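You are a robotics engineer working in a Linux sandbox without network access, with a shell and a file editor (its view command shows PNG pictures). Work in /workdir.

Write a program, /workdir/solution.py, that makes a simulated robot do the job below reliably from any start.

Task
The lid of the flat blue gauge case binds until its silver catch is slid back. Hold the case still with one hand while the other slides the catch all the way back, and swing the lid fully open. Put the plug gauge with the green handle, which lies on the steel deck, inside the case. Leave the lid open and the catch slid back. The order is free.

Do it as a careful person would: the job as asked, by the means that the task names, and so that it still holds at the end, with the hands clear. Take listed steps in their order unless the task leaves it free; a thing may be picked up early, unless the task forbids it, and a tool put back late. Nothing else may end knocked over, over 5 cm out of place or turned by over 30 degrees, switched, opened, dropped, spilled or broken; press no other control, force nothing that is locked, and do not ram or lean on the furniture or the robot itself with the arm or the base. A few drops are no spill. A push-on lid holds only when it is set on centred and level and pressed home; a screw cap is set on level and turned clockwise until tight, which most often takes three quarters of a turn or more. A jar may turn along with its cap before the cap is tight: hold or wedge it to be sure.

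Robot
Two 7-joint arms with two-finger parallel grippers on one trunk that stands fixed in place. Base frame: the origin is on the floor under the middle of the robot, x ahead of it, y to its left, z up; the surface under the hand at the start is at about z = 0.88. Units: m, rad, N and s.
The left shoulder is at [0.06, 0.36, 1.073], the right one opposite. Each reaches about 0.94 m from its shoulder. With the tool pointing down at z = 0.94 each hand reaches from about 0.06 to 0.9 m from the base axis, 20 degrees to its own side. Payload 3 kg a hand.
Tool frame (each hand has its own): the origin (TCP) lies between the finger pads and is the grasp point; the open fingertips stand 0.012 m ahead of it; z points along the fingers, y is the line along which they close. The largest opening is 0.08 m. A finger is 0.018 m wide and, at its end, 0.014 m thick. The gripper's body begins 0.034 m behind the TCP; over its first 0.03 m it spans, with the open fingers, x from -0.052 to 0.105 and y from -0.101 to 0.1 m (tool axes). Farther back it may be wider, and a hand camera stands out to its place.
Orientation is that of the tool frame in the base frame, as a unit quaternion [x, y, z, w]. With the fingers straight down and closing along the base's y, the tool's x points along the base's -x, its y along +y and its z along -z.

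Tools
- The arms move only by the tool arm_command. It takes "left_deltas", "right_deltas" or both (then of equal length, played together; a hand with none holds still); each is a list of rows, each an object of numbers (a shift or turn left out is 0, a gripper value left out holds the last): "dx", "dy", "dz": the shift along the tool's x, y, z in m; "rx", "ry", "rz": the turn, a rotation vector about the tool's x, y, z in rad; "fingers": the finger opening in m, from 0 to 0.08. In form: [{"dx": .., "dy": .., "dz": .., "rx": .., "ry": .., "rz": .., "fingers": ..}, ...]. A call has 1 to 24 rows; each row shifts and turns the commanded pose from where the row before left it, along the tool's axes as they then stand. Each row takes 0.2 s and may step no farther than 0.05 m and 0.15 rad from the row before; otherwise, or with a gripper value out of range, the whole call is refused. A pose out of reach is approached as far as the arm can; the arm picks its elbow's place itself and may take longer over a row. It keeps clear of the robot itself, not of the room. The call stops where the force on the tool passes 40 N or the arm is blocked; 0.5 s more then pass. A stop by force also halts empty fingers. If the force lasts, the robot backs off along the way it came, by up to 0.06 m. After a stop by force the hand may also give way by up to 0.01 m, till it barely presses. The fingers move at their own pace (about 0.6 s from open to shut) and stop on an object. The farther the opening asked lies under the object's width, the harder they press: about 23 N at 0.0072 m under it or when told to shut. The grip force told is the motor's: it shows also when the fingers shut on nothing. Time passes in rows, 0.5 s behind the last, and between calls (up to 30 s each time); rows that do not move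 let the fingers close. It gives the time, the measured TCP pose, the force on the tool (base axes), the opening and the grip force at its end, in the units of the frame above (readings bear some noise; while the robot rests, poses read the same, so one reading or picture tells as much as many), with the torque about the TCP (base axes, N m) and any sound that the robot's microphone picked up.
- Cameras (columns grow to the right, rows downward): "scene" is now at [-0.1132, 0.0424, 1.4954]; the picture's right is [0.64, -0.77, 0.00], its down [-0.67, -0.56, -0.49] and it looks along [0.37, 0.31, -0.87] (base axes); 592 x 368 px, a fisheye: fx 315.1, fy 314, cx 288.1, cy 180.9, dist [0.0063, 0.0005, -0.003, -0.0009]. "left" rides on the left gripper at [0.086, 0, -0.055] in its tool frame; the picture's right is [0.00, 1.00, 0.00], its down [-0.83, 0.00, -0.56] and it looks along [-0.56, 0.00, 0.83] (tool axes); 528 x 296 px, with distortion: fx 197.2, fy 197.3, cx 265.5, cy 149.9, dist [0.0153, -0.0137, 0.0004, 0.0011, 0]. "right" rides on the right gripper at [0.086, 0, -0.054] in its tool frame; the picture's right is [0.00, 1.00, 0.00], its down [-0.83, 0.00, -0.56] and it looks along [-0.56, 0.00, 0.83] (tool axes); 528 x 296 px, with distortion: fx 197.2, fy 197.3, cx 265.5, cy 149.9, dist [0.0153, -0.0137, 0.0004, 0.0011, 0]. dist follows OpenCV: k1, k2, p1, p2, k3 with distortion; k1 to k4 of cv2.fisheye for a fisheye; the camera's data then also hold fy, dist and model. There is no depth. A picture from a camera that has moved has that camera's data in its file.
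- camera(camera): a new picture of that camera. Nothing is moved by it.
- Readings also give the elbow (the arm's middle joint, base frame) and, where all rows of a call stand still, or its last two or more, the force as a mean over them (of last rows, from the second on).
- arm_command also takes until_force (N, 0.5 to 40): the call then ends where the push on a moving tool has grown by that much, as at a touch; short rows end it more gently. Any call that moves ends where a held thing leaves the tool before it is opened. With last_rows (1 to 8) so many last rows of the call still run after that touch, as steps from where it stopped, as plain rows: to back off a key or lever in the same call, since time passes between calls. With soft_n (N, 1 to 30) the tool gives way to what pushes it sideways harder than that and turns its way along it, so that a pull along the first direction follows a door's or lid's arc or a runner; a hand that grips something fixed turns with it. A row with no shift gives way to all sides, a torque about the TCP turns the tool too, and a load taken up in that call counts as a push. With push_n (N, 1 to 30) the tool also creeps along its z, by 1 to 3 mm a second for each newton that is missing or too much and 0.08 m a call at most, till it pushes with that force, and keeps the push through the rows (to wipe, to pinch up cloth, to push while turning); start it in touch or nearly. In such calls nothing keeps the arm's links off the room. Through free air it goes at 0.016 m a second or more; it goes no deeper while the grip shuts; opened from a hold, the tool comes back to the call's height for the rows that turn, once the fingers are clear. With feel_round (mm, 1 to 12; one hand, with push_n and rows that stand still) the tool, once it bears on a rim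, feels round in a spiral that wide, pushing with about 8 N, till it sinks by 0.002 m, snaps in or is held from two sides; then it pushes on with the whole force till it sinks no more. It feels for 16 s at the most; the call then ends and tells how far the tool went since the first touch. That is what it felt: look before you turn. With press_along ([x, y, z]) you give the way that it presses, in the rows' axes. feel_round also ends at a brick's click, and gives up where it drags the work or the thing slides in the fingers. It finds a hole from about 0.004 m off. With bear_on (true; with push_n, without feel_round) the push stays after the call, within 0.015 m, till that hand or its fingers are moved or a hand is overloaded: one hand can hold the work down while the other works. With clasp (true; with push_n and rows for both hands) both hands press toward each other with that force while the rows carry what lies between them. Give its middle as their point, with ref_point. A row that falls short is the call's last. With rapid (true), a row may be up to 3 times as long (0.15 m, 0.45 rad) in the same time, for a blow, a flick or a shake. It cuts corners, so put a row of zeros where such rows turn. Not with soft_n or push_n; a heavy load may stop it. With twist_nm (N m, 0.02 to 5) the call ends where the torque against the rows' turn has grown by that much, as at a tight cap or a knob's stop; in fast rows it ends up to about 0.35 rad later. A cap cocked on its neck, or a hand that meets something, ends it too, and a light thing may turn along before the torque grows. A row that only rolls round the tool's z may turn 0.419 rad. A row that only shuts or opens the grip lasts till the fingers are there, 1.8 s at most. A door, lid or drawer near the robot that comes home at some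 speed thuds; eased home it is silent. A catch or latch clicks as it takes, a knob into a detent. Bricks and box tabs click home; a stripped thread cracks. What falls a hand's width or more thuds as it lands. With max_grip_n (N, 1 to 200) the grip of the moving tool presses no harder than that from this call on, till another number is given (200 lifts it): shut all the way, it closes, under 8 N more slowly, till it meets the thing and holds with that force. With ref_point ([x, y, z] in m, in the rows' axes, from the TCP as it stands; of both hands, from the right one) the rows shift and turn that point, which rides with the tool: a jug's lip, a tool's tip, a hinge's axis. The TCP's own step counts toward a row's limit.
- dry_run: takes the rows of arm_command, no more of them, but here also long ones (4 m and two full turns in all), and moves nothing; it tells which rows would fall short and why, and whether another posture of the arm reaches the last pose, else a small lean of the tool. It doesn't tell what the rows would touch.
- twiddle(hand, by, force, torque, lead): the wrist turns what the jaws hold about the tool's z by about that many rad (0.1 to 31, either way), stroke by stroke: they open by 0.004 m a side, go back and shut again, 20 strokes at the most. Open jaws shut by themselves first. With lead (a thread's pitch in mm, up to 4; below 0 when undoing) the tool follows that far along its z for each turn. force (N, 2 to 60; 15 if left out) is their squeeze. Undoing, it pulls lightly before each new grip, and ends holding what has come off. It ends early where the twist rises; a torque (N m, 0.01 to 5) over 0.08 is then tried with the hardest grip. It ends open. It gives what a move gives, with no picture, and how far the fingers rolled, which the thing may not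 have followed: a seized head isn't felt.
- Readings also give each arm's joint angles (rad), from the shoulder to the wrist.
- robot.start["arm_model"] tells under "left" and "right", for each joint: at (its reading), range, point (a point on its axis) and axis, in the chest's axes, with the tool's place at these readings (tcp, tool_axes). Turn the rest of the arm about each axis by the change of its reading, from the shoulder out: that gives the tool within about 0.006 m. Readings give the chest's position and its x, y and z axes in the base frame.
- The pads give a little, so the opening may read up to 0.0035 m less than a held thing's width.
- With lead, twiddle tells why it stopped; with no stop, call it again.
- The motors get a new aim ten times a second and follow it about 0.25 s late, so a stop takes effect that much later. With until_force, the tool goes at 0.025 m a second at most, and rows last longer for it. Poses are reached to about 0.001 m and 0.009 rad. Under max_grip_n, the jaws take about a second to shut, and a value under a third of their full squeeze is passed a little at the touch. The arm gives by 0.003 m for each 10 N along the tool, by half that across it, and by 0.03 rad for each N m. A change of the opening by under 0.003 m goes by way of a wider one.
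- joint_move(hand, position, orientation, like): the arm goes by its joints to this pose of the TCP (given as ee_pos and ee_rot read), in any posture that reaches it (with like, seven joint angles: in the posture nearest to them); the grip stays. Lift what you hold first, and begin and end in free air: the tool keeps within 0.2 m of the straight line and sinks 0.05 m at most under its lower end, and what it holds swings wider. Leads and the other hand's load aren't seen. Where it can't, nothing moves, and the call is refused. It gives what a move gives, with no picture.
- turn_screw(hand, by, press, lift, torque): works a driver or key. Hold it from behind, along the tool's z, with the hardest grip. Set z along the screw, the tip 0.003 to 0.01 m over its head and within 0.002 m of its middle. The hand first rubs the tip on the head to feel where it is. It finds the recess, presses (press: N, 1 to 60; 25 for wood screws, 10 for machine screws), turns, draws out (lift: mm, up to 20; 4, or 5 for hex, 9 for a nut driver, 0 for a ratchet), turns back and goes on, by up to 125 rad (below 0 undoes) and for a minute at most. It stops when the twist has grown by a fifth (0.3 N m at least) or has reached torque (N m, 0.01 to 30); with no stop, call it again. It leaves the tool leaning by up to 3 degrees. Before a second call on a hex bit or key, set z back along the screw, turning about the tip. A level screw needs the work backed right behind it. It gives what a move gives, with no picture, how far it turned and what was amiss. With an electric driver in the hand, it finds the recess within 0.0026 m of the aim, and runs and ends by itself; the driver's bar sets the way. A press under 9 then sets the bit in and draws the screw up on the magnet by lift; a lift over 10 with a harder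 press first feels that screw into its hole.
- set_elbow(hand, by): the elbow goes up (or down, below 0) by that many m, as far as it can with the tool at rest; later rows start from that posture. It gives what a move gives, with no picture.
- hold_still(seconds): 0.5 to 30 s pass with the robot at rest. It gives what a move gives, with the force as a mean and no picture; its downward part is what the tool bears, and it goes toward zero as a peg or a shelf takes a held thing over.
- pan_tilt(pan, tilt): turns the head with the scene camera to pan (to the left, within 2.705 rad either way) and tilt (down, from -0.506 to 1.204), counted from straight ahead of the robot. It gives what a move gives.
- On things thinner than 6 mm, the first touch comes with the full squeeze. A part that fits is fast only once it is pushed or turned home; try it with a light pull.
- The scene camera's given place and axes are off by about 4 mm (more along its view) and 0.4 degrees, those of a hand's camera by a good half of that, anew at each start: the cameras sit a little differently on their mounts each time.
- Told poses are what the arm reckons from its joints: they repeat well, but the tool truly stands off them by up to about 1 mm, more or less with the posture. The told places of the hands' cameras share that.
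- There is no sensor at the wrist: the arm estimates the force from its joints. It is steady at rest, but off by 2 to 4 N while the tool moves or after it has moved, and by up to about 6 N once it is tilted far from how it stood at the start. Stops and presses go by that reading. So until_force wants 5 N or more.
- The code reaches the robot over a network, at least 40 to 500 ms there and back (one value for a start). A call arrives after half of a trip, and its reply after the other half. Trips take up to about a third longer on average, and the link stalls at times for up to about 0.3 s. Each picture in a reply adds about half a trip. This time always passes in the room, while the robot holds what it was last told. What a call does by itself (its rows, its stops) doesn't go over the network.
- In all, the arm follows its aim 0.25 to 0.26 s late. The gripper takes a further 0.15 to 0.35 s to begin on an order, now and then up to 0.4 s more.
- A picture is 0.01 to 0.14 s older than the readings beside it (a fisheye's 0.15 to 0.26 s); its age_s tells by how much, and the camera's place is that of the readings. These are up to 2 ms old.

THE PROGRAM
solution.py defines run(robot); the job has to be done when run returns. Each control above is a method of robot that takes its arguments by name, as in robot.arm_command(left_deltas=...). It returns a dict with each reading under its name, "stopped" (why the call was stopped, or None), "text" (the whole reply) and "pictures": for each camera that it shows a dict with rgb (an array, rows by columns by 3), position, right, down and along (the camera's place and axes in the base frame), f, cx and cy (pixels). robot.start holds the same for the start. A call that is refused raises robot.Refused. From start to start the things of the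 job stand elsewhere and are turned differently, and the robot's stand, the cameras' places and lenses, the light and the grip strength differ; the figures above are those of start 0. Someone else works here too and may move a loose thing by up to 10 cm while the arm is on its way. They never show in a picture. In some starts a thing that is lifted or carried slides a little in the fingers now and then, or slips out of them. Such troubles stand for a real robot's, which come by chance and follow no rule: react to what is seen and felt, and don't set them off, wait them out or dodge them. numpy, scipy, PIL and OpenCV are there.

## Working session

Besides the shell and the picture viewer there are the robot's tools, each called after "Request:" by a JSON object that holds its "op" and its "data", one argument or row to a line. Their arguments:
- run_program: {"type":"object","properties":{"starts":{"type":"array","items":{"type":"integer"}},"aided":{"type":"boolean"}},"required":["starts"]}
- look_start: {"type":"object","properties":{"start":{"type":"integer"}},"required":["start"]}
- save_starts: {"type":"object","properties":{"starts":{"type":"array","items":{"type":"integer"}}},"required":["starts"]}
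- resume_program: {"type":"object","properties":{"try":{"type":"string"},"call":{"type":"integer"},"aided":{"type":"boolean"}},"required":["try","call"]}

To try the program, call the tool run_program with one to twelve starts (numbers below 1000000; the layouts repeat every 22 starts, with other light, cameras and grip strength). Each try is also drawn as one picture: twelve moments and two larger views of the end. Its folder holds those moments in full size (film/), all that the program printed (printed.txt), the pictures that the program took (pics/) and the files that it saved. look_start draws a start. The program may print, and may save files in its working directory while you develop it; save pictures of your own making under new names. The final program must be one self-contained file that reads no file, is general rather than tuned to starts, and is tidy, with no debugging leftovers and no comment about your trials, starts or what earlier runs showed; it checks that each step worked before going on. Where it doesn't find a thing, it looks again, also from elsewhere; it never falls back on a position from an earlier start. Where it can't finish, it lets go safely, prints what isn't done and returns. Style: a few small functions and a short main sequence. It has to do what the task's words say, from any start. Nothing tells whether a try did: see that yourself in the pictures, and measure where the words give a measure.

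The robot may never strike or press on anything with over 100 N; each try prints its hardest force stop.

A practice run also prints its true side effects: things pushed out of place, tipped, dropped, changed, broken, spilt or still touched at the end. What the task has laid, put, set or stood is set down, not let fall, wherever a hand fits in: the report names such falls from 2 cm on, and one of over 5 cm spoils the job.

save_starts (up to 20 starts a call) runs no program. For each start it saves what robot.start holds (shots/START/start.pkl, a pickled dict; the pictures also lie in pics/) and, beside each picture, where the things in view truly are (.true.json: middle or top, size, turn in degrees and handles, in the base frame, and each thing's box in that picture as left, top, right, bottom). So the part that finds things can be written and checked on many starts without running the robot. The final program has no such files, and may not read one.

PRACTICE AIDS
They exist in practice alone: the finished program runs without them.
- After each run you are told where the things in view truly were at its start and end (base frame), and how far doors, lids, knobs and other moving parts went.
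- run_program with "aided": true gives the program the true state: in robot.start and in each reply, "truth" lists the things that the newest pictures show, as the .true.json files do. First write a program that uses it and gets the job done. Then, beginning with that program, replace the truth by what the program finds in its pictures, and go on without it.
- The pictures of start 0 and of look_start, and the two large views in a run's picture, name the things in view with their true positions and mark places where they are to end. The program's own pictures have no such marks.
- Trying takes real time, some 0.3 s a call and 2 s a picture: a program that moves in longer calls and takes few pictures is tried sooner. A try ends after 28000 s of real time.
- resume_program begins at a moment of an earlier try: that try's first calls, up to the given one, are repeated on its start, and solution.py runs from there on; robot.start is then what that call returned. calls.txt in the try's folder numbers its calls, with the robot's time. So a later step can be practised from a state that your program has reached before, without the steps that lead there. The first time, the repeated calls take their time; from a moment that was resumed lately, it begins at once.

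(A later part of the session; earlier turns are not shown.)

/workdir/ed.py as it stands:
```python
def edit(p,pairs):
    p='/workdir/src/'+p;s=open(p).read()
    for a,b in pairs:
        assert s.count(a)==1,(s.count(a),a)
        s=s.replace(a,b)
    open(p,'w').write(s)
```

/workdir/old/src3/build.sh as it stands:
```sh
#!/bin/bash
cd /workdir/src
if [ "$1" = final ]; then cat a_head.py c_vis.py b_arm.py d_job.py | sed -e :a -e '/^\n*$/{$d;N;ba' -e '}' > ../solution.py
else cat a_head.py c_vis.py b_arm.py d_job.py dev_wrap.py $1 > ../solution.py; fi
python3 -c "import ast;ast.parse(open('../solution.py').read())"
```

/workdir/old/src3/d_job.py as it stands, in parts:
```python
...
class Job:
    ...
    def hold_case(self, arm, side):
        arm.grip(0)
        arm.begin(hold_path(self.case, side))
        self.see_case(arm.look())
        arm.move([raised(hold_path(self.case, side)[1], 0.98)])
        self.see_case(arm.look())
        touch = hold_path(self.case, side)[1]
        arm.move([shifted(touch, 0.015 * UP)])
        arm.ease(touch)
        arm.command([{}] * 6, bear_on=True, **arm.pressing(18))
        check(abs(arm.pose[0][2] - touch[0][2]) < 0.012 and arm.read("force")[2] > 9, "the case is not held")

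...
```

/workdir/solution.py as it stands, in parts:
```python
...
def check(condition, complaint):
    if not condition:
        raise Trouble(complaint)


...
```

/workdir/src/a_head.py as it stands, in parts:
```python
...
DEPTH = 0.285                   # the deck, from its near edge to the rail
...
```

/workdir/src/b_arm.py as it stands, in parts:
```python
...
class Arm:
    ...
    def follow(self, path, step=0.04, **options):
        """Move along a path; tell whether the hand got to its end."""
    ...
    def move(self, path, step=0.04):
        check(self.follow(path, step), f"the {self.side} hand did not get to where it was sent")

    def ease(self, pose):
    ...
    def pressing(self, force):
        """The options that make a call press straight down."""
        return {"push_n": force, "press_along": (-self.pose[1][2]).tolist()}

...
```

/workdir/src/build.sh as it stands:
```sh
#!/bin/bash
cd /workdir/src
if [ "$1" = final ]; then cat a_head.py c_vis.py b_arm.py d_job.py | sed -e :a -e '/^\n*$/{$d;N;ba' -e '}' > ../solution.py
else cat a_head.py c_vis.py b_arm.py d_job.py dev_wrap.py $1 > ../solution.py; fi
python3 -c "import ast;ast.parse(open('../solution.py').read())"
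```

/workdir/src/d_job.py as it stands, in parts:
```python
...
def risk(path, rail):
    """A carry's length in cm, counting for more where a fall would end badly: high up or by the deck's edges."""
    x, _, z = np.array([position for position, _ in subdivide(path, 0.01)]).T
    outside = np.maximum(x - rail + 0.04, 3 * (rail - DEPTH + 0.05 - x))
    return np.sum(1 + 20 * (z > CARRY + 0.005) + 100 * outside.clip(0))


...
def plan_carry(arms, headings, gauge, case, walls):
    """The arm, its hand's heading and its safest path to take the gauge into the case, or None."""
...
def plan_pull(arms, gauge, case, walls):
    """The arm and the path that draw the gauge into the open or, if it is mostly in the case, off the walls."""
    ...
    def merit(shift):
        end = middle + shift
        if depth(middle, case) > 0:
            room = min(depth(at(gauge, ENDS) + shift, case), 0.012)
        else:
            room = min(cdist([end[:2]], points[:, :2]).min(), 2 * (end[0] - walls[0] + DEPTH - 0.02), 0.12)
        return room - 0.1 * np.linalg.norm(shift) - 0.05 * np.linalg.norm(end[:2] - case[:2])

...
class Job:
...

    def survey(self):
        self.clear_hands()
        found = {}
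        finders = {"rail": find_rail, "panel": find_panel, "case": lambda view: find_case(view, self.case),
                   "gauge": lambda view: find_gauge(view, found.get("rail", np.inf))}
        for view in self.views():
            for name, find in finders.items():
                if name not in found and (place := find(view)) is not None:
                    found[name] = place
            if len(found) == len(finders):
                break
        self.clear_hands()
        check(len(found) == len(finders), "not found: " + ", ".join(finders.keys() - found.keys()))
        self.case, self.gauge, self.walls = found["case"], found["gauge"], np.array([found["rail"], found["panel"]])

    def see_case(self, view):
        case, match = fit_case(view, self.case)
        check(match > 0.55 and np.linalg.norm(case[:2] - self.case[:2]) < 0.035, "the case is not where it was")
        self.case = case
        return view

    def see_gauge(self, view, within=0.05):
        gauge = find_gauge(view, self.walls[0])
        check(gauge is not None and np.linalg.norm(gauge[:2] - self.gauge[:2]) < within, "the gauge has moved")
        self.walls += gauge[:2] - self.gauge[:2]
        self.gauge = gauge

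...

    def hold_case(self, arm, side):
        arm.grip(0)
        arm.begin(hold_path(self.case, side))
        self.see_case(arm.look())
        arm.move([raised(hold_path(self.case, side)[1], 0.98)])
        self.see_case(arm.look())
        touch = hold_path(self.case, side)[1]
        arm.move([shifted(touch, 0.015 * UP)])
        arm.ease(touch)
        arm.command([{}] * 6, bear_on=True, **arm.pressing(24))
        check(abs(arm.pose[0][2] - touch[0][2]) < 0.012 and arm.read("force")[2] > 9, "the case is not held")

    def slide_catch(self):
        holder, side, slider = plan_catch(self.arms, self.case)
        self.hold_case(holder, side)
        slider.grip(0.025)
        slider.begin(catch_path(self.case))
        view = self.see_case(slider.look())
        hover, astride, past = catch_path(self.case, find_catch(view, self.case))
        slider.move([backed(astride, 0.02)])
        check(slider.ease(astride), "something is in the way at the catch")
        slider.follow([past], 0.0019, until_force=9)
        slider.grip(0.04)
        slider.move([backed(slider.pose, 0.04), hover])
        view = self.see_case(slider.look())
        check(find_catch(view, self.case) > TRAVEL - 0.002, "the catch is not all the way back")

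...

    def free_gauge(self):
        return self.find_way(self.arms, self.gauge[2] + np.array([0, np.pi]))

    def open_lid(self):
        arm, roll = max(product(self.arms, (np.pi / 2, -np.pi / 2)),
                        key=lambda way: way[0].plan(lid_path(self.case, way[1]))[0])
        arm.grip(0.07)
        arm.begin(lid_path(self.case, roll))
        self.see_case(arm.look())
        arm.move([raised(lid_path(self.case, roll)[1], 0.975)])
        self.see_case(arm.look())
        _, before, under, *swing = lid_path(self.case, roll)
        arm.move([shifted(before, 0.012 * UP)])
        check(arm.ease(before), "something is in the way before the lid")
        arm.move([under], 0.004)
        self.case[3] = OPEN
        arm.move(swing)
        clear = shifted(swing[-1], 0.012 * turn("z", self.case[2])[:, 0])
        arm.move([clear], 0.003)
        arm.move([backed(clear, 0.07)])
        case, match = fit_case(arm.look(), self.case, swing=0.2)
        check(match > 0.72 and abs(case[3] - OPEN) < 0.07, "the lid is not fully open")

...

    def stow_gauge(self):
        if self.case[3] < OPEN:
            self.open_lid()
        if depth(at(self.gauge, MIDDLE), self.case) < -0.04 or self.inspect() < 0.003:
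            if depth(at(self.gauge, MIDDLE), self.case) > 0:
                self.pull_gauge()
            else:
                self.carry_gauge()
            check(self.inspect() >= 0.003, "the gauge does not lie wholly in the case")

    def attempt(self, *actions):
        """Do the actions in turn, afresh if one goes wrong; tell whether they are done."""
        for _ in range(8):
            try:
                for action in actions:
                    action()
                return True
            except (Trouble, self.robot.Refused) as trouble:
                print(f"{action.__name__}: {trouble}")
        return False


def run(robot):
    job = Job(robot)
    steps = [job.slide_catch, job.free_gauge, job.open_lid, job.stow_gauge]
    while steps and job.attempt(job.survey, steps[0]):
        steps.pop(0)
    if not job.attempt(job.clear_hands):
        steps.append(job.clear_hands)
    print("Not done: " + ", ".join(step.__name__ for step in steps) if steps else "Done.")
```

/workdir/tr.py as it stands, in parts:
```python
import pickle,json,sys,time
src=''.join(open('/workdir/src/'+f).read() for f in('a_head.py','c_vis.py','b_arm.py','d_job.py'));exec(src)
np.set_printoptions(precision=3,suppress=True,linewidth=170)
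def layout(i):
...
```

```bash
cd /workdir && cat > e4.py <<'EOF'
from ed import edit
edit('d_job.py',[
("arm.pressing(24))","arm.pressing(18))"),
('''            room = min(cdist([end[:2]], points[:, :2]).min(), 2 * (end[0] - walls[0] + DEPTH - 0.02), 0.12)
''','''            to_edge = end[0] - walls[0] + DEPTH - 0.02
            room = min(cdist([end[:2]], points[:, :2]).min(), *(walls - end[:2]), 2 * to_edge, 0.12)
'''),
])
EOF
python3 e4.py; src/build.sh; cat > tr6.py <<'EOF'
from tr import *
for i in (1,8):
    arms,c,g,w=layout(i)
    for d in (-0.01,0,0.01,0.02):
        g2=g+[min(d,0),0,0];w2=w-[max(d,0),0]
        arm,path=plan_pull(arms,g2,c,w2);s=path[-1][0]-path[-2][0]
        g3=g2+np.r_[s[:2],0];p=plan_carry(arms,g3[2]+np.array([0,np.pi]),g3,c,w2)
        print(i,d,arm.side,s,None if p is None else (p[0].side,round(risk(p[2][1:],w[0]))))
EOF
python3 tr6.py
```

```text
1 -0.01 left [-0.09  0.    0.  ] ('left', 69)
1 0 left [-0.09  0.    0.  ] ('left', 69)
1 0.01 left [-0.09  0.    0.  ] ('left', 69)
1 0.02 left [-0.09  0.    0.  ] ('left', 69)
8 -0.01 left [-0.045 -0.078  0.   ] ('right', 24)
8 0 left [-0.045 -0.078  0.   ] ('right', 25)
8 0.01 left [-0.045 -0.078  0.   ] ('right', 25)
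8 0.02 left [-0.052 -0.03   0.   ] ('right', 21)
```

Request:
{"op": "run_program", "data": {
  "starts": [52,45,46,47,48,49,50,51,53,54,55,56],
  "aided": true
}}

```text
start 52: the program ran to its end; ended at 176 s after 80 calls; force stops 0; side effects: none; picture: runs/026_start52/film.png
truly, at the start (base frame, m): blue gauge case middle [0.433, 0.2, 0.894], turned -129.0 degrees; gauge case catch middle [0.389, 0.146, 0.905], slid to 0.0 (shut 0.0, open 0.022); gauge case lid middle [0.433, 0.199, 0.913], turned to -0.0 degrees (shut 0.0, open 105.0); green plug gauge middle [0.608, 0.166, 0.887], turned 145.0 degrees; belt emergency stop middle [0.455, 0.74, 0.961], slid to 0.0 (shut 0.0, open 0.008); empty graphite tray middle [0.768, -0.12, 0.883], turned -180.0 degrees; belt speed dial middle [0.545, 0.74, 0.946], turned to 0.0 degrees (shut -90.0, open 90.0)
truly, at the end (base frame, m): blue gauge case middle [0.438, 0.208, 0.894], turned -131.0 degrees; gauge case catch middle [0.376, 0.169, 0.905], slid to 0.022 (shut 0.0, open 0.022); gauge case lid middle [0.495, 0.272, 0.971], turned to 104.6 degrees (shut 0.0, open 105.0); green plug gauge middle [0.477, 0.183, 0.89], turned 170.0 degrees; belt emergency stop middle [0.455, 0.74, 0.961], slid to 0.0 (shut 0.0, open 0.008); belt speed dial middle [0.545, 0.74, 0.946], turned to 0.0 degrees (shut -90.0, open 90.0); right lane switch middle [0.545, 0.835, 0.943], turned to 0.0 degrees (shut -45.0, open 45.0)
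truly, parts that move: gauge case catch slides from 0 (shut) to 22 (open) mm: 0 at the start, 0 to 22 on the way, 22 at the end; gauge case lid turns from 0 (shut) to 105 (open) degrees: -0 at the start, -0 to 104.6 on the way, 104.6 at the end; belt emergency stop slides from 0 (shut) to 8 (open) mm: 0 at the start, 0 to 0 on the way, 0 at the end; belt speed dial turns from -90 (shut) to 90 (open) degrees: 0 at the start, 0 to 0 on the way, 0 at the end; right lane switch turns from -45 (shut) to 45 (open) degrees: 0 at the start, 0 to 0 on the way, 0 at the end
#   plan_pull ('left', [0.79, -0.61, 0.0], [0.615, 0.175, 0.908], [-0.045, -0.078, 0.0]) 0.0s
free_gauge: the gauge lay in a tight spot
Done.

start 45: the program ran to its end; ended at 157 s after 81 calls; force stops 0; side effects: none; picture: runs/026_start45/film.png
truly, at the start (base frame, m): blue gauge case middle [0.522, -0.135, 0.894], turned 8.0 degrees; gauge case catch middle [0.591, -0.126, 0.905], slid to 0.0 (shut 0.0, open 0.022); gauge case lid middle [0.523, -0.134, 0.913], turned to -0.0 degrees (shut 0.0, open 105.0); green plug gauge middle [0.619, 0.474, 0.887], turned -171.0 degrees
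truly, at the end (base frame, m): blue gauge case middle [0.514, -0.136, 0.894], turned 8.0 degrees; gauge case catch middle [0.586, -0.148, 0.905], slid to 0.022 (shut 0.0, open 0.022); gauge case lid middle [0.428, -0.147, 0.971], turned to 105.0 degrees (shut 0.0, open 105.0); green plug gauge middle [0.497, -0.1, 0.89], turned 129.0 degrees; belt emergency stop middle [0.455, 0.74, 0.961], slid to 0.0 (shut 0.0, open 0.008); belt speed dial middle [0.545, 0.74, 0.946], turned to 0.0 degrees (shut -90.0, open 90.0); right lane switch middle [0.545, 0.835, 0.943], turned to 0.0 degrees (shut -45.0, open 45.0)
truly, parts that move: gauge case catch slides from 0 (shut) to 22 (open) mm: 0 at the start, 0 to 22 on the way, 22 at the end; gauge case lid turns from 0 (shut) to 105 (open) degrees: -0 at the start, -0 to 105 on the way, 105 at the end; belt emergency stop slides from 0 (shut) to 8 (open) mm: 0 at the start, 0 to 0 on the way, 0 at the end; belt speed dial turns from -90 (shut) to 90 (open) degrees: 0 at the start, 0 to 0 on the way, 0 at the end; right lane switch turns from -45 (shut) to 45 (open) degrees: 0 at the start, 0 to 0 on the way, 0 at the end; left lane switch turns from -45 (shut) to 45 (open) degrees: 0 at the start, 0 to 0 on the way, 0 at the end
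#   plan_pull ('left', [0.98, 0.18, 0.0], [0.619, 0.486, 0.908], [-0.09, 0.0, 0.0]) 0.0s
free_gauge: the gauge lay in a tight spot
Done.

start 46: the program ran to its end; ended at 118 s after 67 calls; force stops 0; side effects: none; picture: runs/026_start46/film.png
truly, at the start (base frame, m): blue gauge case middle [0.495, -0.184, 0.894], turned -165.0 degrees; gauge case catch middle [0.427, -0.202, 0.905], slid to 0.0 (shut 0.0, open 0.022); gauge case lid middle [0.494, -0.185, 0.913], turned to -0.0 degrees (shut 0.0, open 105.0); green plug gauge middle [0.609, 0.236, 0.887], turned 11.0 degrees
truly, at the end (base frame, m): blue gauge case middle [0.501, -0.18, 0.894], turned -168.0 degrees; gauge case catch middle [0.428, -0.173, 0.905], slid to 0.022 (shut 0.0, open 0.022); gauge case lid middle [0.586, -0.163, 0.971], turned to 105.0 degrees (shut 0.0, open 105.0); green plug gauge middle [0.497, -0.139, 0.89], turned 71.0 degrees; belt emergency stop middle [0.505, 0.64, 0.961], slid to 0.0 (shut 0.0, open 0.008); belt speed dial middle [0.595, 0.64, 0.946], turned to 0.0 degrees (shut -90.0, open 90.0); right lane switch middle [0.595, 0.735, 0.943], turned to 0.0 degrees (shut -45.0, open 45.0)
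truly, parts that move: gauge case catch slides from 0 (shut) to 22 (open) mm: 0 at the start, 0 to 22 on the way, 22 at the end; gauge case lid turns from 0 (shut) to 105 (open) degrees: -0 at the start, -0 to 105 on the way, 105 at the end; belt emergency stop slides from 0 (shut) to 8 (open) mm: 0 at the start, 0 to 0 on the way, 0 at the end; belt speed dial turns from -90 (shut) to 90 (open) degrees: 0 at the start, 0 to 0 on the way, 0 at the end; right lane switch turns from -45 (shut) to 45 (open) degrees: 0 at the start, 0 to 0 on the way, 0 at the end
Done.

start 47: the program ran to its end; ended at 155 s after 79 calls; force stops 0; side effects: none; picture: runs/026_start47/film.png
truly, at the start (base frame, m): blue gauge case middle [0.46, -0.063, 0.894], turned 101.0 degrees; gauge case catch middle [0.447, 0.005, 0.905], slid to 0.0 (shut 0.0, open 0.022); gauge case lid middle [0.459, -0.062, 0.913], turned to -0.0 degrees (shut 0.0, open 105.0); green plug gauge middle [0.484, 0.082, 0.887], turned 125.0 degrees; empty graphite tray middle [0.718, -0.22, 0.883], turned -180.0 degrees
truly, at the end (base frame, m): blue gauge case middle [0.465, -0.067, 0.894], turned 98.0 degrees; gauge case catch middle [0.478, 0.005, 0.905], slid to 0.022 (shut 0.0, open 0.022); gauge case lid middle [0.476, -0.152, 0.971], turned to 104.8 degrees (shut 0.0, open 105.0); green plug gauge middle [0.429, -0.083, 0.89], turned 39.0 degrees; belt emergency stop middle [0.405, 0.64, 0.961], slid to 0.0 (shut 0.0, open 0.008); belt speed dial middle [0.495, 0.64, 0.946], turned to 0.0 degrees (shut -90.0, open 90.0); right lane switch middle [0.495, 0.735, 0.943], turned to 0.0 degrees (shut -45.0, open 45.0); left lane switch middle [0.495, 0.815, 0.943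], turned to 0.0 degrees (shut -45.0, open 45.0)
truly, parts that move: gauge case catch slides from 0 (shut) to 22 (open) mm: 0 at the start, 0 to 22 on the way, 22 at the end; gauge case lid turns from 0 (shut) to 105 (open) degrees: -0 at the start, -0 to 104.8 on the way, 104.8 at the end; belt emergency stop slides from 0 (shut) to 8 (open) mm: 0 at the start, 0 to 0 on the way, 0 at the end; belt speed dial turns from -90 (shut) to 90 (open) degrees: 0 at the start, 0 to 0 on the way, 0 at the end; right lane switch turns from -45 (shut) to 45 (open) degrees: 0 at the start, 0 to 0 on the way, 0 at the end; left lane switch turns from -45 (shut) to 45 (open) degrees: 0 at the start, 0 to 0 on the way, 0 at the end
stow_gauge: the gauge has moved
Done.

start 48: the program ran to its end; ended at 145 s after 84 calls; force stops 0; side effects: none; picture: runs/026_start48/film.png
truly, at the start (base frame, m): blue gauge case middle [0.547, -0.09, 0.894], turned 143.0 degrees; gauge case catch middle [0.491, -0.048, 0.905], slid to 0.0 (shut 0.0, open 0.022); gauge case lid middle [0.546, -0.09, 0.913], turned to -0.0 degrees (shut 0.0, open 105.0); green plug gauge middle [0.62, 0.336, 0.887], turned -2.0 degrees; empty graphite tray middle [0.818, -0.22, 0.883], turned -180.0 degrees; belt speed dial middle [0.595, 0.64, 0.946], turned to 0.0 degrees (shut -90.0, open 90.0)
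truly, at the end (base frame, m): blue gauge case middle [0.555, -0.096, 0.894], turned 143.0 degrees; gauge case catch middle [0.512, -0.036, 0.905], slid to 0.022 (shut 0.0, open 0.022); gauge case lid middle [0.624, -0.148, 0.971], turned to 104.6 degrees (shut 0.0, open 105.0); green plug gauge middle [0.586, -0.067, 0.89], turned -158.0 degrees; belt emergency stop middle [0.505, 0.64, 0.961], slid to 0.0 (shut 0.0, open 0.008); belt speed dial middle [0.595, 0.64, 0.946], turned to 0.0 degrees (shut -90.0, open 90.0); right lane switch middle [0.595, 0.735, 0.943], turned to 0.0 degrees (shut -45.0, open 45.0)
truly, parts that move: gauge case catch slides from 0 (shut) to 22 (open) mm: 0 at the start, 0 to 22 on the way, 22 at the end; gauge case lid turns from 0 (shut) to 105 (open) degrees: -0 at the start, -0 to 104.6 on the way, 104.6 at the end; belt speed dial turns from -90 (shut) to 90 (open) degrees: 0 at the start, 0 to 0 on the way, 0 at the end; belt emergency stop slides from 0 (shut) to 8 (open) mm: 0 at the start, 0 to 0 on the way, 0 at the end; right lane switch turns from -45 (shut) to 45 (open) degrees: 0 at the start, 0 to 0 on the way, 0 at the end
57 94.1 arm_c l stow_gauge/carry_gauge/move [0.615, 0.2849, 0.9408] F [-1.3, -1.0, 0.8] w 0.0 29.4 STOP stopped in row 7 (left hand): the held thing left the tool; the commanded pose is now the 
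stow_gauge: the left hand did not get to where it was sent
Done.

start 49: the program ran to its end; ended at 138 s after 67 calls; force stops 0; side effects: none; picture: runs/026_start49/film.png
truly, at the start (base frame, m): blue gauge case middle [0.488, -0.029, 0.894], turned 113.0 degrees; gauge case catch middle [0.46, 0.035, 0.905], slid to 0.0 (shut 0.0, open 0.022); gauge case lid middle [0.486, -0.028, 0.913], turned to -0.0 degrees (shut 0.0, open 105.0); green plug gauge middle [0.543, 0.563, 0.887], turned 19.0 degrees; empty graphite tray middle [0.818, -0.17, 0.883], turned -180.0 degrees; belt emergency stop middle [0.505, 0.69, 0.961], slid to 0.0 (shut 0.0, open 0.008); belt speed dial middle [0.595, 0.69, 0.946], turned to 0.0 degrees (shut -90.0, open 90.0); right lane switch middle [0.595, 0.785, 0.943], turned to 0.0 degrees (shut -45.0, open 45.0)
truly, at the end (base frame, m): blue gauge case middle [0.494, -0.037, 0.894], turned 111.0 degrees; gauge case catch middle [0.49, 0.036, 0.905], slid to 0.022 (shut 0.0, open 0.022); gauge case lid middle [0.525, -0.117, 0.972], turned to 104.1 degrees (shut 0.0, open 105.0); green plug gauge middle [0.461, -0.061, 0.89], turned -130.0 degrees; belt emergency stop middle [0.505, 0.69, 0.961], slid to 0.0 (shut 0.0, open 0.008); belt speed dial middle [0.595, 0.69, 0.946], turned to 0.0 degrees (shut -90.0, open 90.0); right lane switch middle [0.595, 0.785, 0.943], turned to 0.0 degrees (shut -45.0, open 45.0)
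truly, parts that move: gauge case catch slides from 0 (shut) to 22 (open) mm: 0 at the start, 0 to 22 on the way, 22 at the end; gauge case lid turns from 0 (shut) to 105 (open) degrees: -0 at the start, -0 to 104.1 on the way, 104.1 at the end; belt emergency stop slides from 0 (shut) to 8 (open) mm: 0 at the start, 0 to 0 on the way, 0 at the end; belt speed dial turns from -90 (shut) to 90 (open) degrees: 0 at the start, 0 to 0 on the way, 0 at the end; right lane switch turns from -45 (shut) to 45 (open) degrees: 0 at the start, 0 to 0 on the way, 0 at the end; left lane switch turns from -45 (shut) to 45 (open) degrees: 0 at the start, 0 to 0 on the way, 0 at the end
Done.

start 50: the program ran to its end; ended at 128 s after 66 calls; force stops 0; side effects: none; picture: runs/026_start50/film.png
truly, at the start (base frame, m): blue gauge case middle [0.543, -0.186, 0.894], turned 121.0 degrees; gauge case catch middle [0.508, -0.126, 0.905], slid to 0.0 (shut 0.0, open 0.022); gauge case lid middle [0.542, -0.185, 0.913], turned to -0.0 degrees (shut 0.0, open 105.0); green plug gauge middle [0.534, 0.1, 0.887], turned -69.0 degrees
truly, at the end (base frame, m): blue gauge case middle [0.55, -0.191, 0.894], turned 120.0 degrees; gauge case catch middle [0.534, -0.12, 0.905], slid to 0.022 (shut 0.0, open 0.022); gauge case lid middle [0.593, -0.267, 0.971], turned to 105.0 degrees (shut 0.0, open 105.0); green plug gauge middle [0.586, -0.175, 0.89], turned -1.0 degrees; belt emergency stop middle [0.505, 0.74, 0.961], slid to 0.0 (shut 0.0, open 0.008); belt speed dial middle [0.595, 0.74, 0.946], turned to 0.0 degrees (shut -90.0, open 90.0)
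truly, parts that move: gauge case catch slides from 0 (shut) to 22 (open) mm: 0 at the start, 0 to 22 on the way, 22 at the end; gauge case lid turns from 0 (shut) to 105 (open) degrees: -0 at the start, -0 to 105 on the way, 105 at the end; belt emergency stop slides from 0 (shut) to 8 (open) mm: 0 at the start, 0 to 0 on the way, 0 at the end; belt speed dial turns from -90 (shut) to 90 (open) degrees: 0 at the start, 0 to 0 on the way, 0 at the end
Done.

start 51: the program ran to its end; ended at 210 s after 111 calls; force stops 0; side effects: none; picture: runs/026_start51/film.png
truly, at the start (base frame, m): blue gauge case middle [0.595, -0.098, 0.894], turned -179.0 degrees; gauge case catch middle [0.525, -0.099, 0.905], slid to 0.0 (shut 0.0, open 0.022); gauge case lid middle [0.594, -0.099, 0.913], turned to -0.0 degrees (shut 0.0, open 105.0); green plug gauge middle [0.633, 0.187, 0.887], turned 151.0 degrees
truly, at the end (base frame, m): blue gauge case middle [0.603, -0.096, 0.894], turned -179.0 degrees; gauge case catch middle [0.533, -0.075, 0.905], slid to 0.022 (shut 0.0, open 0.022); gauge case lid middle [0.689, -0.096, 0.971], turned to 105.0 degrees (shut 0.0, open 105.0); green plug gauge middle [0.61, -0.054, 0.89], turned -53.0 degrees; belt emergency stop middle [0.505, 0.69, 0.961], slid to 0.0 (shut 0.0, open 0.008); belt speed dial middle [0.595, 0.69, 0.946], turned to 0.0 degrees (shut -90.0, open 90.0); right lane switch middle [0.595, 0.785, 0.943], turned to 0.0 degrees (shut -45.0, open 45.0)
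truly, parts that move: gauge case catch slides from 0 (shut) to 22 (open) mm: 0 at the start, 0 to 22 on the way, 22 at the end; gauge case lid turns from 0 (shut) to 105 (open) degrees: -0 at the start, -0 to 105 on the way, 105 at the end; belt emergency stop slides from 0 (shut) to 8 (open) mm: 0 at the start, 0 to 0 on the way, 0 at the end; belt speed dial turns from -90 (shut) to 90 (open) degrees: 0 at the start, 0 to 0 on the way, 0 at the end; right lane switch turns from -45 (shut) to 45 (open) degrees: 0 at the start, 0 to 0 on the way, 0 at the end
stow_gauge: the gauge has moved
70 122.3 arm_c l stow_gauge/carry_gauge/move [0.6144, 0.1053, 0.9387] F [2.1, 1.4, -0.5] w 0.0 16.9 STOP stopped in row 13 (left hand): the held thing left the tool; the commanded pose is now the
stow_gauge: the left hand did not get to where it was sent
#   plan_pull ('left', [-0.71, 0.71, 0.0], [0.648, 0.167, 0.908], [-0.09, 0.0, 0.0]) 0.1s
stow_gauge: the gauge lay in a tight spot
Done.

start 53: the program ran to its end; ended at 119 s after 66 calls; force stops 0; side effects: none; picture: runs/026_start53/film.png
truly, at the start (base frame, m): blue gauge case middle [0.46, -0.189, 0.894], turned 114.0 degrees; gauge case catch middle [0.431, -0.125, 0.905], slid to 0.0 (shut 0.0, open 0.022); gauge case lid middle [0.458, -0.188, 0.913], turned to -0.0 degrees (shut 0.0, open 105.0); green plug gauge middle [0.424, 0.15, 0.887], turned 166.0 degrees; empty graphite tray middle [0.768, -0.17, 0.883], turned -180.0 degrees
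truly, at the end (base frame, m): blue gauge case middle [0.466, -0.196, 0.894], turned 112.0 degrees; gauge case catch middle [0.461, -0.123, 0.905], slid to 0.022 (shut 0.0, open 0.022); gauge case lid middle [0.497, -0.277, 0.971], turned to 105.0 degrees (shut 0.0, open 105.0); green plug gauge middle [0.509, -0.193, 0.89], turned 171.0 degrees; belt emergency stop middle [0.455, 0.69, 0.961], slid to 0.0 (shut 0.0, open 0.008); belt speed dial middle [0.545, 0.69, 0.946], turned to 0.0 degrees (shut -90.0, open 90.0); right lane switch middle [0.545, 0.785, 0.943], turned to 0.0 degrees (shut -45.0, open 45.0)
truly, parts that move: gauge case catch slides from 0 (shut) to 22 (open) mm: 0 at the start, 0 to 22 on the way, 22 at the end; gauge case lid turns from 0 (shut) to 105 (open) degrees: -0 at the start, -0 to 105 on the way, 105 at the end; belt emergency stop slides from 0 (shut) to 8 (open) mm: 0 at the start, 0 to 0 on the way, 0 at the end; belt speed dial turns from -90 (shut) to 90 (open) degrees: 0 at the start, 0 to 0 on the way, 0 at the end; right lane switch turns from -45 (shut) to 45 (open) degrees: 0 at the start, 0 to 0 on the way, 0 at the end
Done.

start 54: the program ran to its end; ended at 125 s after 66 calls; force stops 0; side effects: none; picture: runs/026_start54/film.png
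truly, at the start (base frame, m): blue gauge case middle [0.475, -0.029, 0.894], turned 35.0 degrees; gauge case catch middle [0.532, 0.012, 0.905], slid to 0.0 (shut 0.0, open 0.022); gauge case lid middle [0.475, -0.027, 0.913], turned to -0.0 degrees (shut 0.0, open 105.0); green plug gauge middle [0.517, 0.187, 0.887], turned 77.0 degrees; empty graphite tray middle [0.718, -0.12, 0.883], turned -180.0 degrees
truly, at the end (base frame, m): blue gauge case middle [0.473, -0.035, 0.894], turned 33.0 degrees; gauge case catch middle [0.543, -0.016, 0.905], slid to 0.022 (shut 0.0, open 0.022); gauge case lid middle [0.399, -0.081, 0.971], turned to 105.0 degrees (shut 0.0, open 105.0); green plug gauge middle [0.442, -0.005, 0.89], turned -27.0 degrees; belt emergency stop middle [0.405, 0.74, 0.961], slid to 0.0 (shut 0.0, open 0.008); belt speed dial middle [0.495, 0.74, 0.946], turned to 0.0 degrees (shut -90.0, open 90.0); right lane switch middle [0.495, 0.835, 0.943], turned to 0.0 degrees (shut -45.0, open 45.0)
truly, parts that move: gauge case catch slides from 0 (shut) to 22 (open) mm: 0 at the start, 0 to 22 on the way, 22 at the end; gauge case lid turns from 0 (shut) to 105 (open) degrees: -0 at the start, -0 to 105 on the way, 105 at the end; belt emergency stop slides from 0 (shut) to 8 (open) mm: 0 at the start, 0 to 0 on the way, 0 at the end; belt speed dial turns from -90 (shut) to 90 (open) degrees: 0 at the start, 0 to 0 on the way, 0 at the end; right lane switch turns from -45 (shut) to 45 (open) degrees: 0 at the start, 0 to 0 on the way, 0 at the end
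Done.

start 55: the program ran to its end; ended at 150 s after 79 calls; force stops 0; side effects: none; picture: runs/026_start55/film.png
truly, at the start (base frame, m): blue gauge case middle [0.518, -0.03, 0.894], turned 108.0 degrees; gauge case catch middle [0.496, 0.036, 0.905], slid to 0.0 (shut 0.0, open 0.022); gauge case lid middle [0.517, -0.029, 0.913], turned to -0.0 degrees (shut 0.0, open 105.0); green plug gauge middle [0.47, 0.226, 0.887], turned -13.0 degrees; empty graphite tray middle [0.818, -0.12, 0.883], turned -180.0 degrees
truly, at the end (base frame, m): blue gauge case middle [0.524, -0.033, 0.894], turned 106.0 degrees; gauge case catch middle [0.526, 0.04, 0.905], slid to 0.022 (shut 0.0, open 0.022); gauge case lid middle [0.547, -0.117, 0.971], turned to 105.0 degrees (shut 0.0, open 105.0); green plug gauge middle [0.566, -0.032, 0.89], turned -15.0 degrees; belt emergency stop middle [0.505, 0.74, 0.961], slid to 0.0 (shut 0.0, open 0.008); belt speed dial middle [0.595, 0.74, 0.946], turned to 0.0 degrees (shut -90.0, open 90.0)
truly, parts that move: gauge case catch slides from 0 (shut) to 22 (open) mm: 0 at the start, 0 to 22 on the way, 22 at the end; gauge case lid turns from 0 (shut) to 105 (open) degrees: -0 at the start, -0 to 105 on the way, 105 at the end; belt emergency stop slides from 0 (shut) to 8 (open) mm: 0 at the start, 0 to 0 on the way, 0 at the end; belt speed dial turns from -90 (shut) to 90 (open) degrees: 0 at the start, 0 to 0 on the way, 0 at the end
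stow_gauge: the gauge has moved
Done.

start 56: the program ran to its end; ended at 124 s after 66 calls; force stops 0; side effects: none; picture: runs/026_start56/film.png
truly, at the start (base frame, m): blue gauge case middle [0.436, -0.38, 0.894], turned 135.0 degrees; gauge case catch middle [0.387, -0.331, 0.905], slid to 0.0 (shut 0.0, open 0.022); gauge case lid middle [0.435, -0.38, 0.913], turned to -0.0 degrees (shut 0.0, open 105.0); green plug gauge middle [0.39, -0.002, 0.887], turned -77.0 degrees
truly, at the end (base frame, m): blue gauge case middle [0.445, -0.389, 0.894], turned 135.0 degrees; gauge case catch middle [0.412, -0.324, 0.905], slid to 0.022 (shut 0.0, open 0.022); gauge case lid middle [0.505, -0.451, 0.971], turned to 104.7 degrees (shut 0.0, open 105.0); green plug gauge middle [0.476, -0.37, 0.89], turned -166.0 degrees; belt emergency stop middle [0.455, 0.69, 0.961], slid to 0.0 (shut 0.0, open 0.008); belt speed dial middle [0.545, 0.69, 0.946], turned to 0.0 degrees (shut -90.0, open 90.0); red plug gauge middle [0.426, -0.37, 0.89], turned 135.0 degrees; right lane switch middle [0.545, 0.785, 0.943], turned to 0.0 degrees (shut -45.0, open 45.0)
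truly, parts that move: gauge case catch slides from 0 (shut) to 22 (open) mm: 0 at the start, 0 to 22 on the way, 22 at the end; gauge case lid turns from 0 (shut) to 105 (open) degrees: -0 at the start, -0 to 104.7 on the way, 104.7 at the end; belt emergency stop slides from 0 (shut) to 8 (open) mm: 0 at the start, 0 to 0 on the way, 0 at the end; belt speed dial turns from -90 (shut) to 90 (open) degrees: 0 at the start, 0 to 0 on the way, 0 at the end; right lane switch turns from -45 (shut) to 45 (open) degrees: 0 at the start, 0 to 0 on the way, 0 at the end
Done.
```

```bash
cd /workdir && cp -r src old/src4 && cat > e5.py <<'EOF'
from ed import edit
edit('b_arm.py',[
('''        check(self.follow(path, step), f"the {self.side} hand did not get to where it was sent")
''','''        arrived = self.follow(path, step)
        check(arrived, self.reply["stopped"] or f"the {self.side} hand fell short")
'''),
])
edit('d_job.py',[
("        for _ in range(8):\n","        for _ in range(10):\n"),
('''    def survey(self):
''','''    def survey(self):
        """Find everything afresh, looking from elsewhere for whatever is not yet found."""
'''),
('''    def see_case(self, view):
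''','''    def see_case(self, view):
        """Correct the case's place from a close view."""
'''),
('''    def see_gauge(self, view, within=0.05):
''','''    def see_gauge(self, view, within=0.05):
        """Correct the gauge's place from a close view, and the walls', which were seen along with it."""
'''),
('''    def hold_case(self, arm, side):
''','''    def hold_case(self, arm, side):
        """Press the case onto the deck with shut fingers, and keep pressing."""
'''),
('''    def slide_catch(self):
''','''    def slide_catch(self):
        """One hand holds the case while the other pushes the catch to its stop."""
'''),
('''    def free_gauge(self):
''','''    def free_gauge(self):
        """Make sure that some hand can take the gauge once the lid stands open."""
'''),
('''    def open_lid(self):
''','''    def open_lid(self):
        """Lift the lid by its tongue and swing it back to its stop."""
'''),
('''    def stow_gauge(self):
''','''    def stow_gauge(self):
        """Get the gauge into the open case from wherever it lies, and see that it is wholly inside."""
'''),
('''    steps = [job.slide_catch, job.free_gauge, job.open_lid, job.stow_gauge]
    while steps and job.attempt(job.survey, steps[0]):
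        steps.pop(0)
    if not job.attempt(job.clear_hands):
        steps.append(job.clear_hands)
    print("Not done: " + ", ".join(step.__name__ for step in steps) if steps else "Done.")
''','''    steps = [job.slide_catch, job.free_gauge, job.open_lid, job.stow_gauge]
    while steps and job.attempt(job.survey, steps[0]):
        steps.pop(0)
    if not job.attempt(job.clear_hands):
        steps.append(job.clear_hands)
    undone = ", ".join(step.__name__.replace("_", " ") for step in steps)
    print(f"Not done: {undone}." if undone else "Done.")
'''),
])
EOF
python3 e5.py; src/build.sh final; awk 'length>120{print FILENAME": "FNR": "length}' solution.py; python3 -m pyflakes solution.py 2>&1 | head; wc -l solution.py; sed -n '/the hands. ways/,$p' solution.py
```

```text
python3.13: No module named pyflakes
729 solution.py
# ---------------------------------------------------------------- the hands' ways

SHUT_HAND = [                                               # boxes in the tool frame
    [(-0.009, -0.014, -0.005), (0.009, 0.014, TIP)],        # fingertips
    [(-0.011, -0.025, -0.034), (0.011, 0.025, -0.005)],     # fingers
    [(-0.022, -0.101, -0.11), (0.022, 0.101, -0.034)],      # body
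    [(-0.052, -0.02, -0.11), (0.11, 0.02, -0.04)],          # camera and mounts
    [(-0.05, -0.05, -0.3), (0.05, 0.05, -0.1)]]             # wrist
PICKING_HAND = SHUT_HAND + [
    [(-0.009, -0.029, -0.005), (0.009, 0.029, TIP)],        # parted fingertips
    [(-0.011, -0.04, -0.034), (0.011, 0.04, -0.005)],       # parted fingers
    [(-0.04, -0.008, 0.0), (0.04, 0.008, 0.014)]]           # gauge
MIDDLE, ENDS = [0.0125, 0, 0], [[-0.0275, 0, 0], [0.0525, 0, 0]]    # of the gauge, from its place


def obstacles(case, rail, panel):
    """Points on the case's rim, catch and open lid, on the rail and on the panel."""
    xs, ys = np.linspace(-0.063, 0.063, 15), np.linspace(-0.081, 0.081, 19)
    parts = [lattice(xs, ys[::18], RIM), lattice(xs[::14], ys, RIM), lattice((0.064, 0.074), -TRAVEL, 0.928),
             on_lid(lattice(np.r_[xs, 0.07], ys, (RIM, TOP + 0.012)), OPEN)]
    return np.vstack([at(case, np.vstack(parts)), lattice(rail, np.arange(-0.6, 0.8, 0.008), RAIL),
                      lattice(np.arange(rail - DEPTH, rail, 0.01), panel, (0.9, 0.93, 0.96))])


def is_clear(path, points, hand):
    """Whether a hand's boxes keep off the points all along a path."""
    low, high = np.swapaxes(hand, 0, 1)
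    for position, rotation in subdivide(path, 0.01)[::-1]:
        local = ((points - position) @ rotation)[:, None]
        if np.linalg.norm(local - np.clip(local, low, high), axis=2).min() < MARGIN:
            return False
    return True


def depth(points, case):
    """How far within the case's walls the outermost of the points lies."""
    local = (points - at(case, [0, 0, 0])) @ turn("z", case[2])
    return ([0.061, 0.079] - np.abs(local[..., :2])).min()


def overhead(spot, heading):
    """The pose that has the hand's camera straight above a spot."""
    rotation = aim(heading, -0.45)
    return np.r_[spot[:2], 1.21] - rotation @ [0.086, 0, -0.055], rotation


def fingertips(point, rotation):
    """The pose that puts the shut fingers' lowest edge at a point's height, their middle over it."""
    drop = np.abs(rotation[2, :2]) @ [0.009, 0.014]
    return point + drop * UP - TIP * rotation[:, 2], rotation


def hold_path(case, side):
    """Down onto the back of the lid, leaning away from the catch and, if asked, to one side."""
    touch = fingertips(at(case, [-0.038, -0.04 * side, TOP]), aim(case[2] + np.pi + 0.8 * side, 0.55, -0.8 * side))
    return [raised(touch, 1.05), touch]


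def catch_path(case, travel=0.0):
    """Parted fingers astride the catch's tab, leaning away from the case, push it to a little past its stop."""
    astride, past = (fingertips(at(case, [CATCH, -way, TOP + 0.002]), aim(case[2], 0.3))
                     for way in (travel, TRAVEL + 0.017))
    return [backed(astride, 0.11), astride, past]


def lid_path(case, roll):
    """One slanted finger pad goes under the lid's tongue, carries it up and pushes the lid home."""
    rotation = aim(case[2], 0.56, roll)
    to_tcp = -0.035 * aim(case[2], 0.56)[:, 0] - TIP * rotation[:, 2]
    swing = []
    for angle in np.linspace(0, 107, 19):
        edge = [np.interp(angle, [0, 30, 58, 75, 107], [0.0642, 0.0611, 0.06, 0.052, 0.045]), 0.003,
                np.interp(angle, [0, 30, 58], [RIM - 0.0046, RIM - 0.0012, RIM])]
        swing.append((at(case, on_lid(edge, np.radians(angle)) - [0.002, 0, 0]) + to_tcp, rotation))
    before = shifted(swing[0], 0.015 * turn("z", case[2])[:, 0])
    return [raised(before, 1.05), before] + swing


def pull_path(spot, rotation, shift):
    """Shut fingers down onto a spot of the gauge and along the deck."""
    press = fingertips(spot, rotation)
    return [raised(backed(press, 0.07), HOVER), backed(press, 0.07), backed(press, 0.04), press, shifted(press, shift)]


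def pick_path(gauge, heading):
    """Down around the gauge's middle, the hand along it and nearest to a heading, and up again."""
    pick = at(gauge, MIDDLE) + (DECK + TIP + 0.002) * UP, aim(gauge[2] + np.pi * round((heading - gauge[2]) / np.pi))
    return [raised(pick, HOVER), pick, raised(pick, CARRY)]


def lay_path(case, side):
    """Down into the case, aslant behind the red gauge, where the hand clears the open lid."""
    lay = at(case, [-0.01, 0.04 * side, DECK + TIP + 0.005]), aim(case[2] + 0.54 * side)
    return [raised(lay, CARRY), lay]


def routes(lifted, arrived, case):
    """Ways to carry the gauge: straight, over the lid, in from the front or a side, and round the lid."""
    yield []
    yield [raised(lifted, 1.06), raised(arrived, 1.06)]
    for side in (1, -1):
        for x, y in ((0.13, 0.05), (0.06, 0.12), (0.03, 0.2)):
            yield [(at(case, [x, y * side, CARRY]), arrived[1])]
        bend = [(at(case, [x, y * side, CARRY]), aim(case[2] + side * np.pi / 2))
                for x, y in ((-0.26, 0.0), (-0.23, 0.112), (-0.15, 0.143), (0.03, 0.143))]
        yield from (bend[start:] for start in range(4))


def risk(path, rail):
    """A carry's length in cm, counting for more where a fall would end badly: high up or by the deck's edges."""
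    x, _, z = np.array([position for position, _ in subdivide(path, 0.01)]).T
    outside = np.maximum(x - rail + 0.04, 3 * (rail - DEPTH + 0.05 - x))
    return np.sum(1 + 20 * (z > CARRY + 0.005) + 100 * outside.clip(0))


# ---------------------------------------------------------------- choosing

def plan_catch(arms, case):
    """Which arm holds, from which side, and which one slides, with room between their wrists."""
    options = []
    for (holder, slider), side in product(permutations(arms), (0, 1, -1)):
        hold_ease, holding = holder.plan(hold_path(case, side))
        slide_ease, sliding = slider.plan(catch_path(case))
        if min(hold_ease, slide_ease) >= 0:
            room = cdist(holder.outline(holding[-1]), np.vstack([slider.outline(q) for q in sliding])).min() - 0.11
            options.append((min(hold_ease, slide_ease, 6 * room) + room, holder, side, slider))
    check(options, "the case is out of reach of both hands together")
    return max(options, key=lambda option: option[0])[1:]


def plan_carry(arms, headings, gauge, case, walls):
    """The arm, its hand's heading and its safest path to take the gauge into the case, or None."""
    points, options, best, least = obstacles(case, *walls), [], None, np.inf
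    for heading, side in product(headings, (1, -1)):
        pick, lay = pick_path(gauge, heading), lay_path(case, side)
        paths = [pick + via + lay for via in routes(pick[-1], lay[0], case)]
        options += [(risk(path[1:], walls[0]), heading, path) for path in paths]
    for cost, heading, path in sorted(options, key=lambda option: option[0]):
        if cost < least and is_clear(path[:-1], points, PICKING_HAND):
            for arm in arms:
                ease = arm.plan(path)[0]
                if ease >= 0 and (total := cost + 300 * max(0.3 - ease, 0)) < least:
                    best, least = (arm, heading, path), total
    return best


def plan_pull(arms, gauge, case, walls):
    """The arm and the path that draw the gauge into the open or, if it is mostly in the case, off the walls."""
    points, middle = obstacles(case, *walls), at(gauge, MIDDLE)

    def merit(shift):
        end = middle + shift
        if depth(middle, case) > 0:
            room = min(depth(at(gauge, ENDS) + shift, case), 0.012)
        else:
            to_edge = end[0] - walls[0] + DEPTH - 0.02
            room = min(cdist([end[:2]], points[:, :2]).min(), *(walls - end[:2]), 2 * to_edge, 0.12)
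        return room - 0.1 * np.linalg.norm(shift) - 0.05 * np.linalg.norm(end[:2] - case[:2])

    shifts = [way * turn("z", hour * np.pi / 6)[:, 0] for hour in range(12) for way in (0.015, 0.03, 0.045, 0.06, 0.09)]
    spots = at(gauge, lattice((0, 0.02, -0.02, 0.04), (0, 0.005, -0.005, 0.009, -0.009), DECK + 0.016))
    headings = gauge[2] + np.radians([90, 270, 60, 240, 120, 300, 0, 180])
    for shift, lean, spot, heading in product(sorted(shifts, key=merit)[:-13:-1], (0, 0.5), spots, headings):
        path = pull_path(spot, aim(heading, lean), shift)
        if is_clear(path, points[points[:, 2] > RAIL], SHUT_HAND):
            for arm in arms:
                if arm.plan(path)[0] > 0.1:
                    return arm, path
    raise Trouble("no hand can get at the gauge")


# ---------------------------------------------------------------- the job

class Job:
    """The steps of the job, and what has last been seen of the case, the gauge and the walls about them."""

    def __init__(self, robot):
        self.robot, self.arms = robot, [Arm(robot, "left"), Arm(robot, "right")]
        self.case = self.gauge = self.walls = None

    def clear_hands(self):
        for arm in self.arms:
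            arm.withdraw()
        for arm in self.arms:
            arm.park()

    def look_down(self, spot):
        """A picture from straight above a spot, by the hand that gets there best."""
        ways = product(self.arms, [[overhead(spot, quarter * np.pi / 2)] for quarter in range(4)])
        arm, path = max(ways, key=lambda way: way[0].plan(way[1])[0])
        self.clear_hands()
        arm.begin(path)
        return arm.look()

    def views(self):
        """Pictures of the deck, from the head and then from the hands."""
        for pan in (0.1, 0.6, -0.4):
            self.robot.pan_tilt(pan=pan, tilt=0.85)
            yield View(self.robot.camera(camera="scene")["pictures"]["scene"])
        if self.case is not None:
            yield self.look_down(self.case)
        for y, x in product((0.1, -0.2, 0.4), (0.42, 0.56)):
            yield self.look_down([x, y])

    def survey(self):
        """Find everything afresh, looking from elsewhere for whatever is not yet found."""
        self.clear_hands()
        found = {}
        finders = {"rail": find_rail, "panel": find_panel, "case": lambda view: find_case(view, self.case),
                   "gauge": lambda view: find_gauge(view, found.get("rail", np.inf))}
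        for view in self.views():
            for name, find in finders.items():
                if name not in found and (place := find(view)) is not None:
                    found[name] = place
            if len(found) == len(finders):
                break
        self.clear_hands()
        check(len(found) == len(finders), "not found: " + ", ".join(finders.keys() - found.keys()))
        self.case, self.gauge, self.walls = found["case"], found["gauge"], np.array([found["rail"], found["panel"]])

    def see_case(self, view):
        """Correct the case's place from a close view."""
        case, match = fit_case(view, self.case)
        check(match > 0.55 and np.linalg.norm(case[:2] - self.case[:2]) < 0.035, "the case is not where it was")
        self.case = case
        return view

    def see_gauge(self, view, within=0.05):
        """Correct the gauge's place from a close view, and the walls', which were seen along with it."""
        gauge = find_gauge(view, self.walls[0])
        check(gauge is not None and np.linalg.norm(gauge[:2] - self.gauge[:2]) < within, "the gauge has moved")
        self.walls += gauge[:2] - self.gauge[:2]
        self.gauge = gauge

    def inspect(self):
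        """Look at the gauge, and the case if it is near, from above; tell how deep in the case the gauge lies."""
        view = self.look_down(self.gauge)
        self.see_gauge(view)
        if depth(at(self.gauge, MIDDLE), self.case) > -0.09:
            self.see_case(view)
        return depth(at(self.gauge, ENDS), self.case)

    def hold_case(self, arm, side):
        """Press the case onto the deck with shut fingers, and keep pressing."""
        arm.grip(0)
        arm.begin(hold_path(self.case, side))
        self.see_case(arm.look())
        arm.move([raised(hold_path(self.case, side)[1], 0.98)])
        self.see_case(arm.look())
        touch = hold_path(self.case, side)[1]
        arm.move([shifted(touch, 0.015 * UP)])
        arm.ease(touch)
        arm.command([{}] * 6, bear_on=True, **arm.pressing(18))
        check(abs(arm.pose[0][2] - touch[0][2]) < 0.012 and arm.read("force")[2] > 9, "the case is not held")

    def slide_catch(self):
        """One hand holds the case while the other pushes the catch to its stop."""
        holder, side, slider = plan_catch(self.arms, self.case)
        self.hold_case(holder, side)
        slider.grip(0.025)
        slider.begin(catch_path(self.case))
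        view = self.see_case(slider.look())
        hover, astride, past = catch_path(self.case, find_catch(view, self.case))
        slider.move([backed(astride, 0.02)])
        check(slider.ease(astride), "something is in the way at the catch")
        slider.follow([past], 0.0019, until_force=9)
        slider.grip(0.04)
        slider.move([backed(slider.pose, 0.04), hover])
        view = self.see_case(slider.look())
        check(find_catch(view, self.case) > TRAVEL - 0.002, "the catch is not all the way back")

    def pull_gauge(self):
        """Draw the gauge out of a tight spot under the fingertips."""
        self.inspect()
        arm, (*approach, press, end) = plan_pull(self.arms, self.gauge, self.case, self.walls)
        self.clear_hands()
        arm.grip(0)
        arm.begin(approach + [press, end])
        arm.move(approach[1:])
        arm.ease(press)
        arm.command([{}] * 3, **arm.pressing(8))
        check(arm.pose[0][2] > press[0][2] - 0.009, "the fingertips missed the gauge")
        arm.follow([shifted(arm.pose, end[0] - press[0])], 0.005, **arm.pressing(8))

    def find_way(self, arms, headings):
        """A plan to take the gauge into the open case; where there is none, the gauge is drawn out instead."""
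        plan = plan_carry(arms, headings, self.gauge, self.case, self.walls)
        if not plan:
            self.pull_gauge()
        check(plan, "the gauge lay in a tight spot")
        return plan

    def free_gauge(self):
        """Make sure that some hand can take the gauge once the lid stands open."""
        return self.find_way(self.arms, self.gauge[2] + np.array([0, np.pi]))

    def open_lid(self):
        """Lift the lid by its tongue and swing it back to its stop."""
        arm, roll = max(product(self.arms, (np.pi / 2, -np.pi / 2)),
                        key=lambda way: way[0].plan(lid_path(self.case, way[1]))[0])
        arm.grip(0.07)
        arm.begin(lid_path(self.case, roll))
        self.see_case(arm.look())
        arm.move([raised(lid_path(self.case, roll)[1], 0.975)])
        self.see_case(arm.look())
        _, before, under, *swing = lid_path(self.case, roll)
        arm.move([shifted(before, 0.012 * UP)])
        check(arm.ease(before), "something is in the way before the lid")
        arm.move([under], 0.004)
        self.case[3] = OPEN
        arm.move(swing)
        clear = shifted(swing[-1], 0.012 * turn("z", self.case[2])[:, 0])
        arm.move([clear], 0.003)
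        arm.move([backed(clear, 0.07)])
        case, match = fit_case(arm.look(), self.case, swing=0.2)
        check(match > 0.72 and abs(case[3] - OPEN) < 0.07, "the lid is not fully open")

    def grasp_gauge(self):
        """Take the gauge by its middle; tell the arm and the path on into the case."""
        arm, heading, path = self.free_gauge()
        self.see_case(self.look_down(self.case))
        self.clear_hands()
        arm.grip(0.03)
        arm.begin(path)
        for height, within in ((CARRY, 0.05), (0.92, 0.01)):
            self.see_gauge(arm.look(), within)
            _, pick, *carry = self.find_way([arm], [heading])[-1]
            arm.move([raised(pick, arm.pose[0][2]), raised(pick, height)])
        if not arm.ease(pick):
            self.pull_gauge()
            raise Trouble("the fingers did not get down around the gauge")
        check(0.008 < arm.grip(0) < 0.018, "the fingers missed the gauge")
        return arm, pick, carry

    def carry_gauge(self):
        """Lay the gauge in the case; whatever happens, let go of it only when it is down."""
        arm, pick, (*carry, lay) = self.grasp_gauge()
        try:
            arm.move(carry, 0.02)
            arm.move([raised(lay, 0.928)])
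            arm.ease(lay)
            if arm.pose[0][2] > lay[0][2] + 0.011:
                arm.move(carry[::-1], 0.02)
                raise Trouble("the gauge did not go down into the case")
        finally:
            if arm.read("gripper_width") > 0.005 and arm.pose[0][2] > lay[0][2] + 0.011:
                arm.ease(raised(arm.pose, pick[0][2]))
            arm.grip(0.02)
        self.gauge[:2] = lay[0][:2]

    def stow_gauge(self):
        """Get the gauge into the open case from wherever it lies, and see that it is wholly inside."""
        if self.case[3] < OPEN:
            self.open_lid()
        if depth(at(self.gauge, MIDDLE), self.case) < -0.04 or self.inspect() < 0.003:
            if depth(at(self.gauge, MIDDLE), self.case) > 0:
                self.pull_gauge()
            else:
                self.carry_gauge()
            check(self.inspect() >= 0.003, "the gauge does not lie wholly in the case")

    def attempt(self, *actions):
        """Do the actions in turn, afresh if one goes wrong; tell whether they are done."""
        for _ in range(10):
            try:
                for action in actions:
                    action()
                return True
            except (Trouble, self.robot.Refused) as trouble:
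                print(f"{action.__name__}: {trouble}")
        return False


def run(robot):
    job = Job(robot)
    steps = [job.slide_catch, job.free_gauge, job.open_lid, job.stow_gauge]
    while steps and job.attempt(job.survey, steps[0]):
        steps.pop(0)
    if not job.attempt(job.clear_hands):
        steps.append(job.clear_hands)
    undone = ", ".join(step.__name__.replace("_", " ") for step in steps)
    print(f"Not done: {undone}." if undone else "Done.")
```

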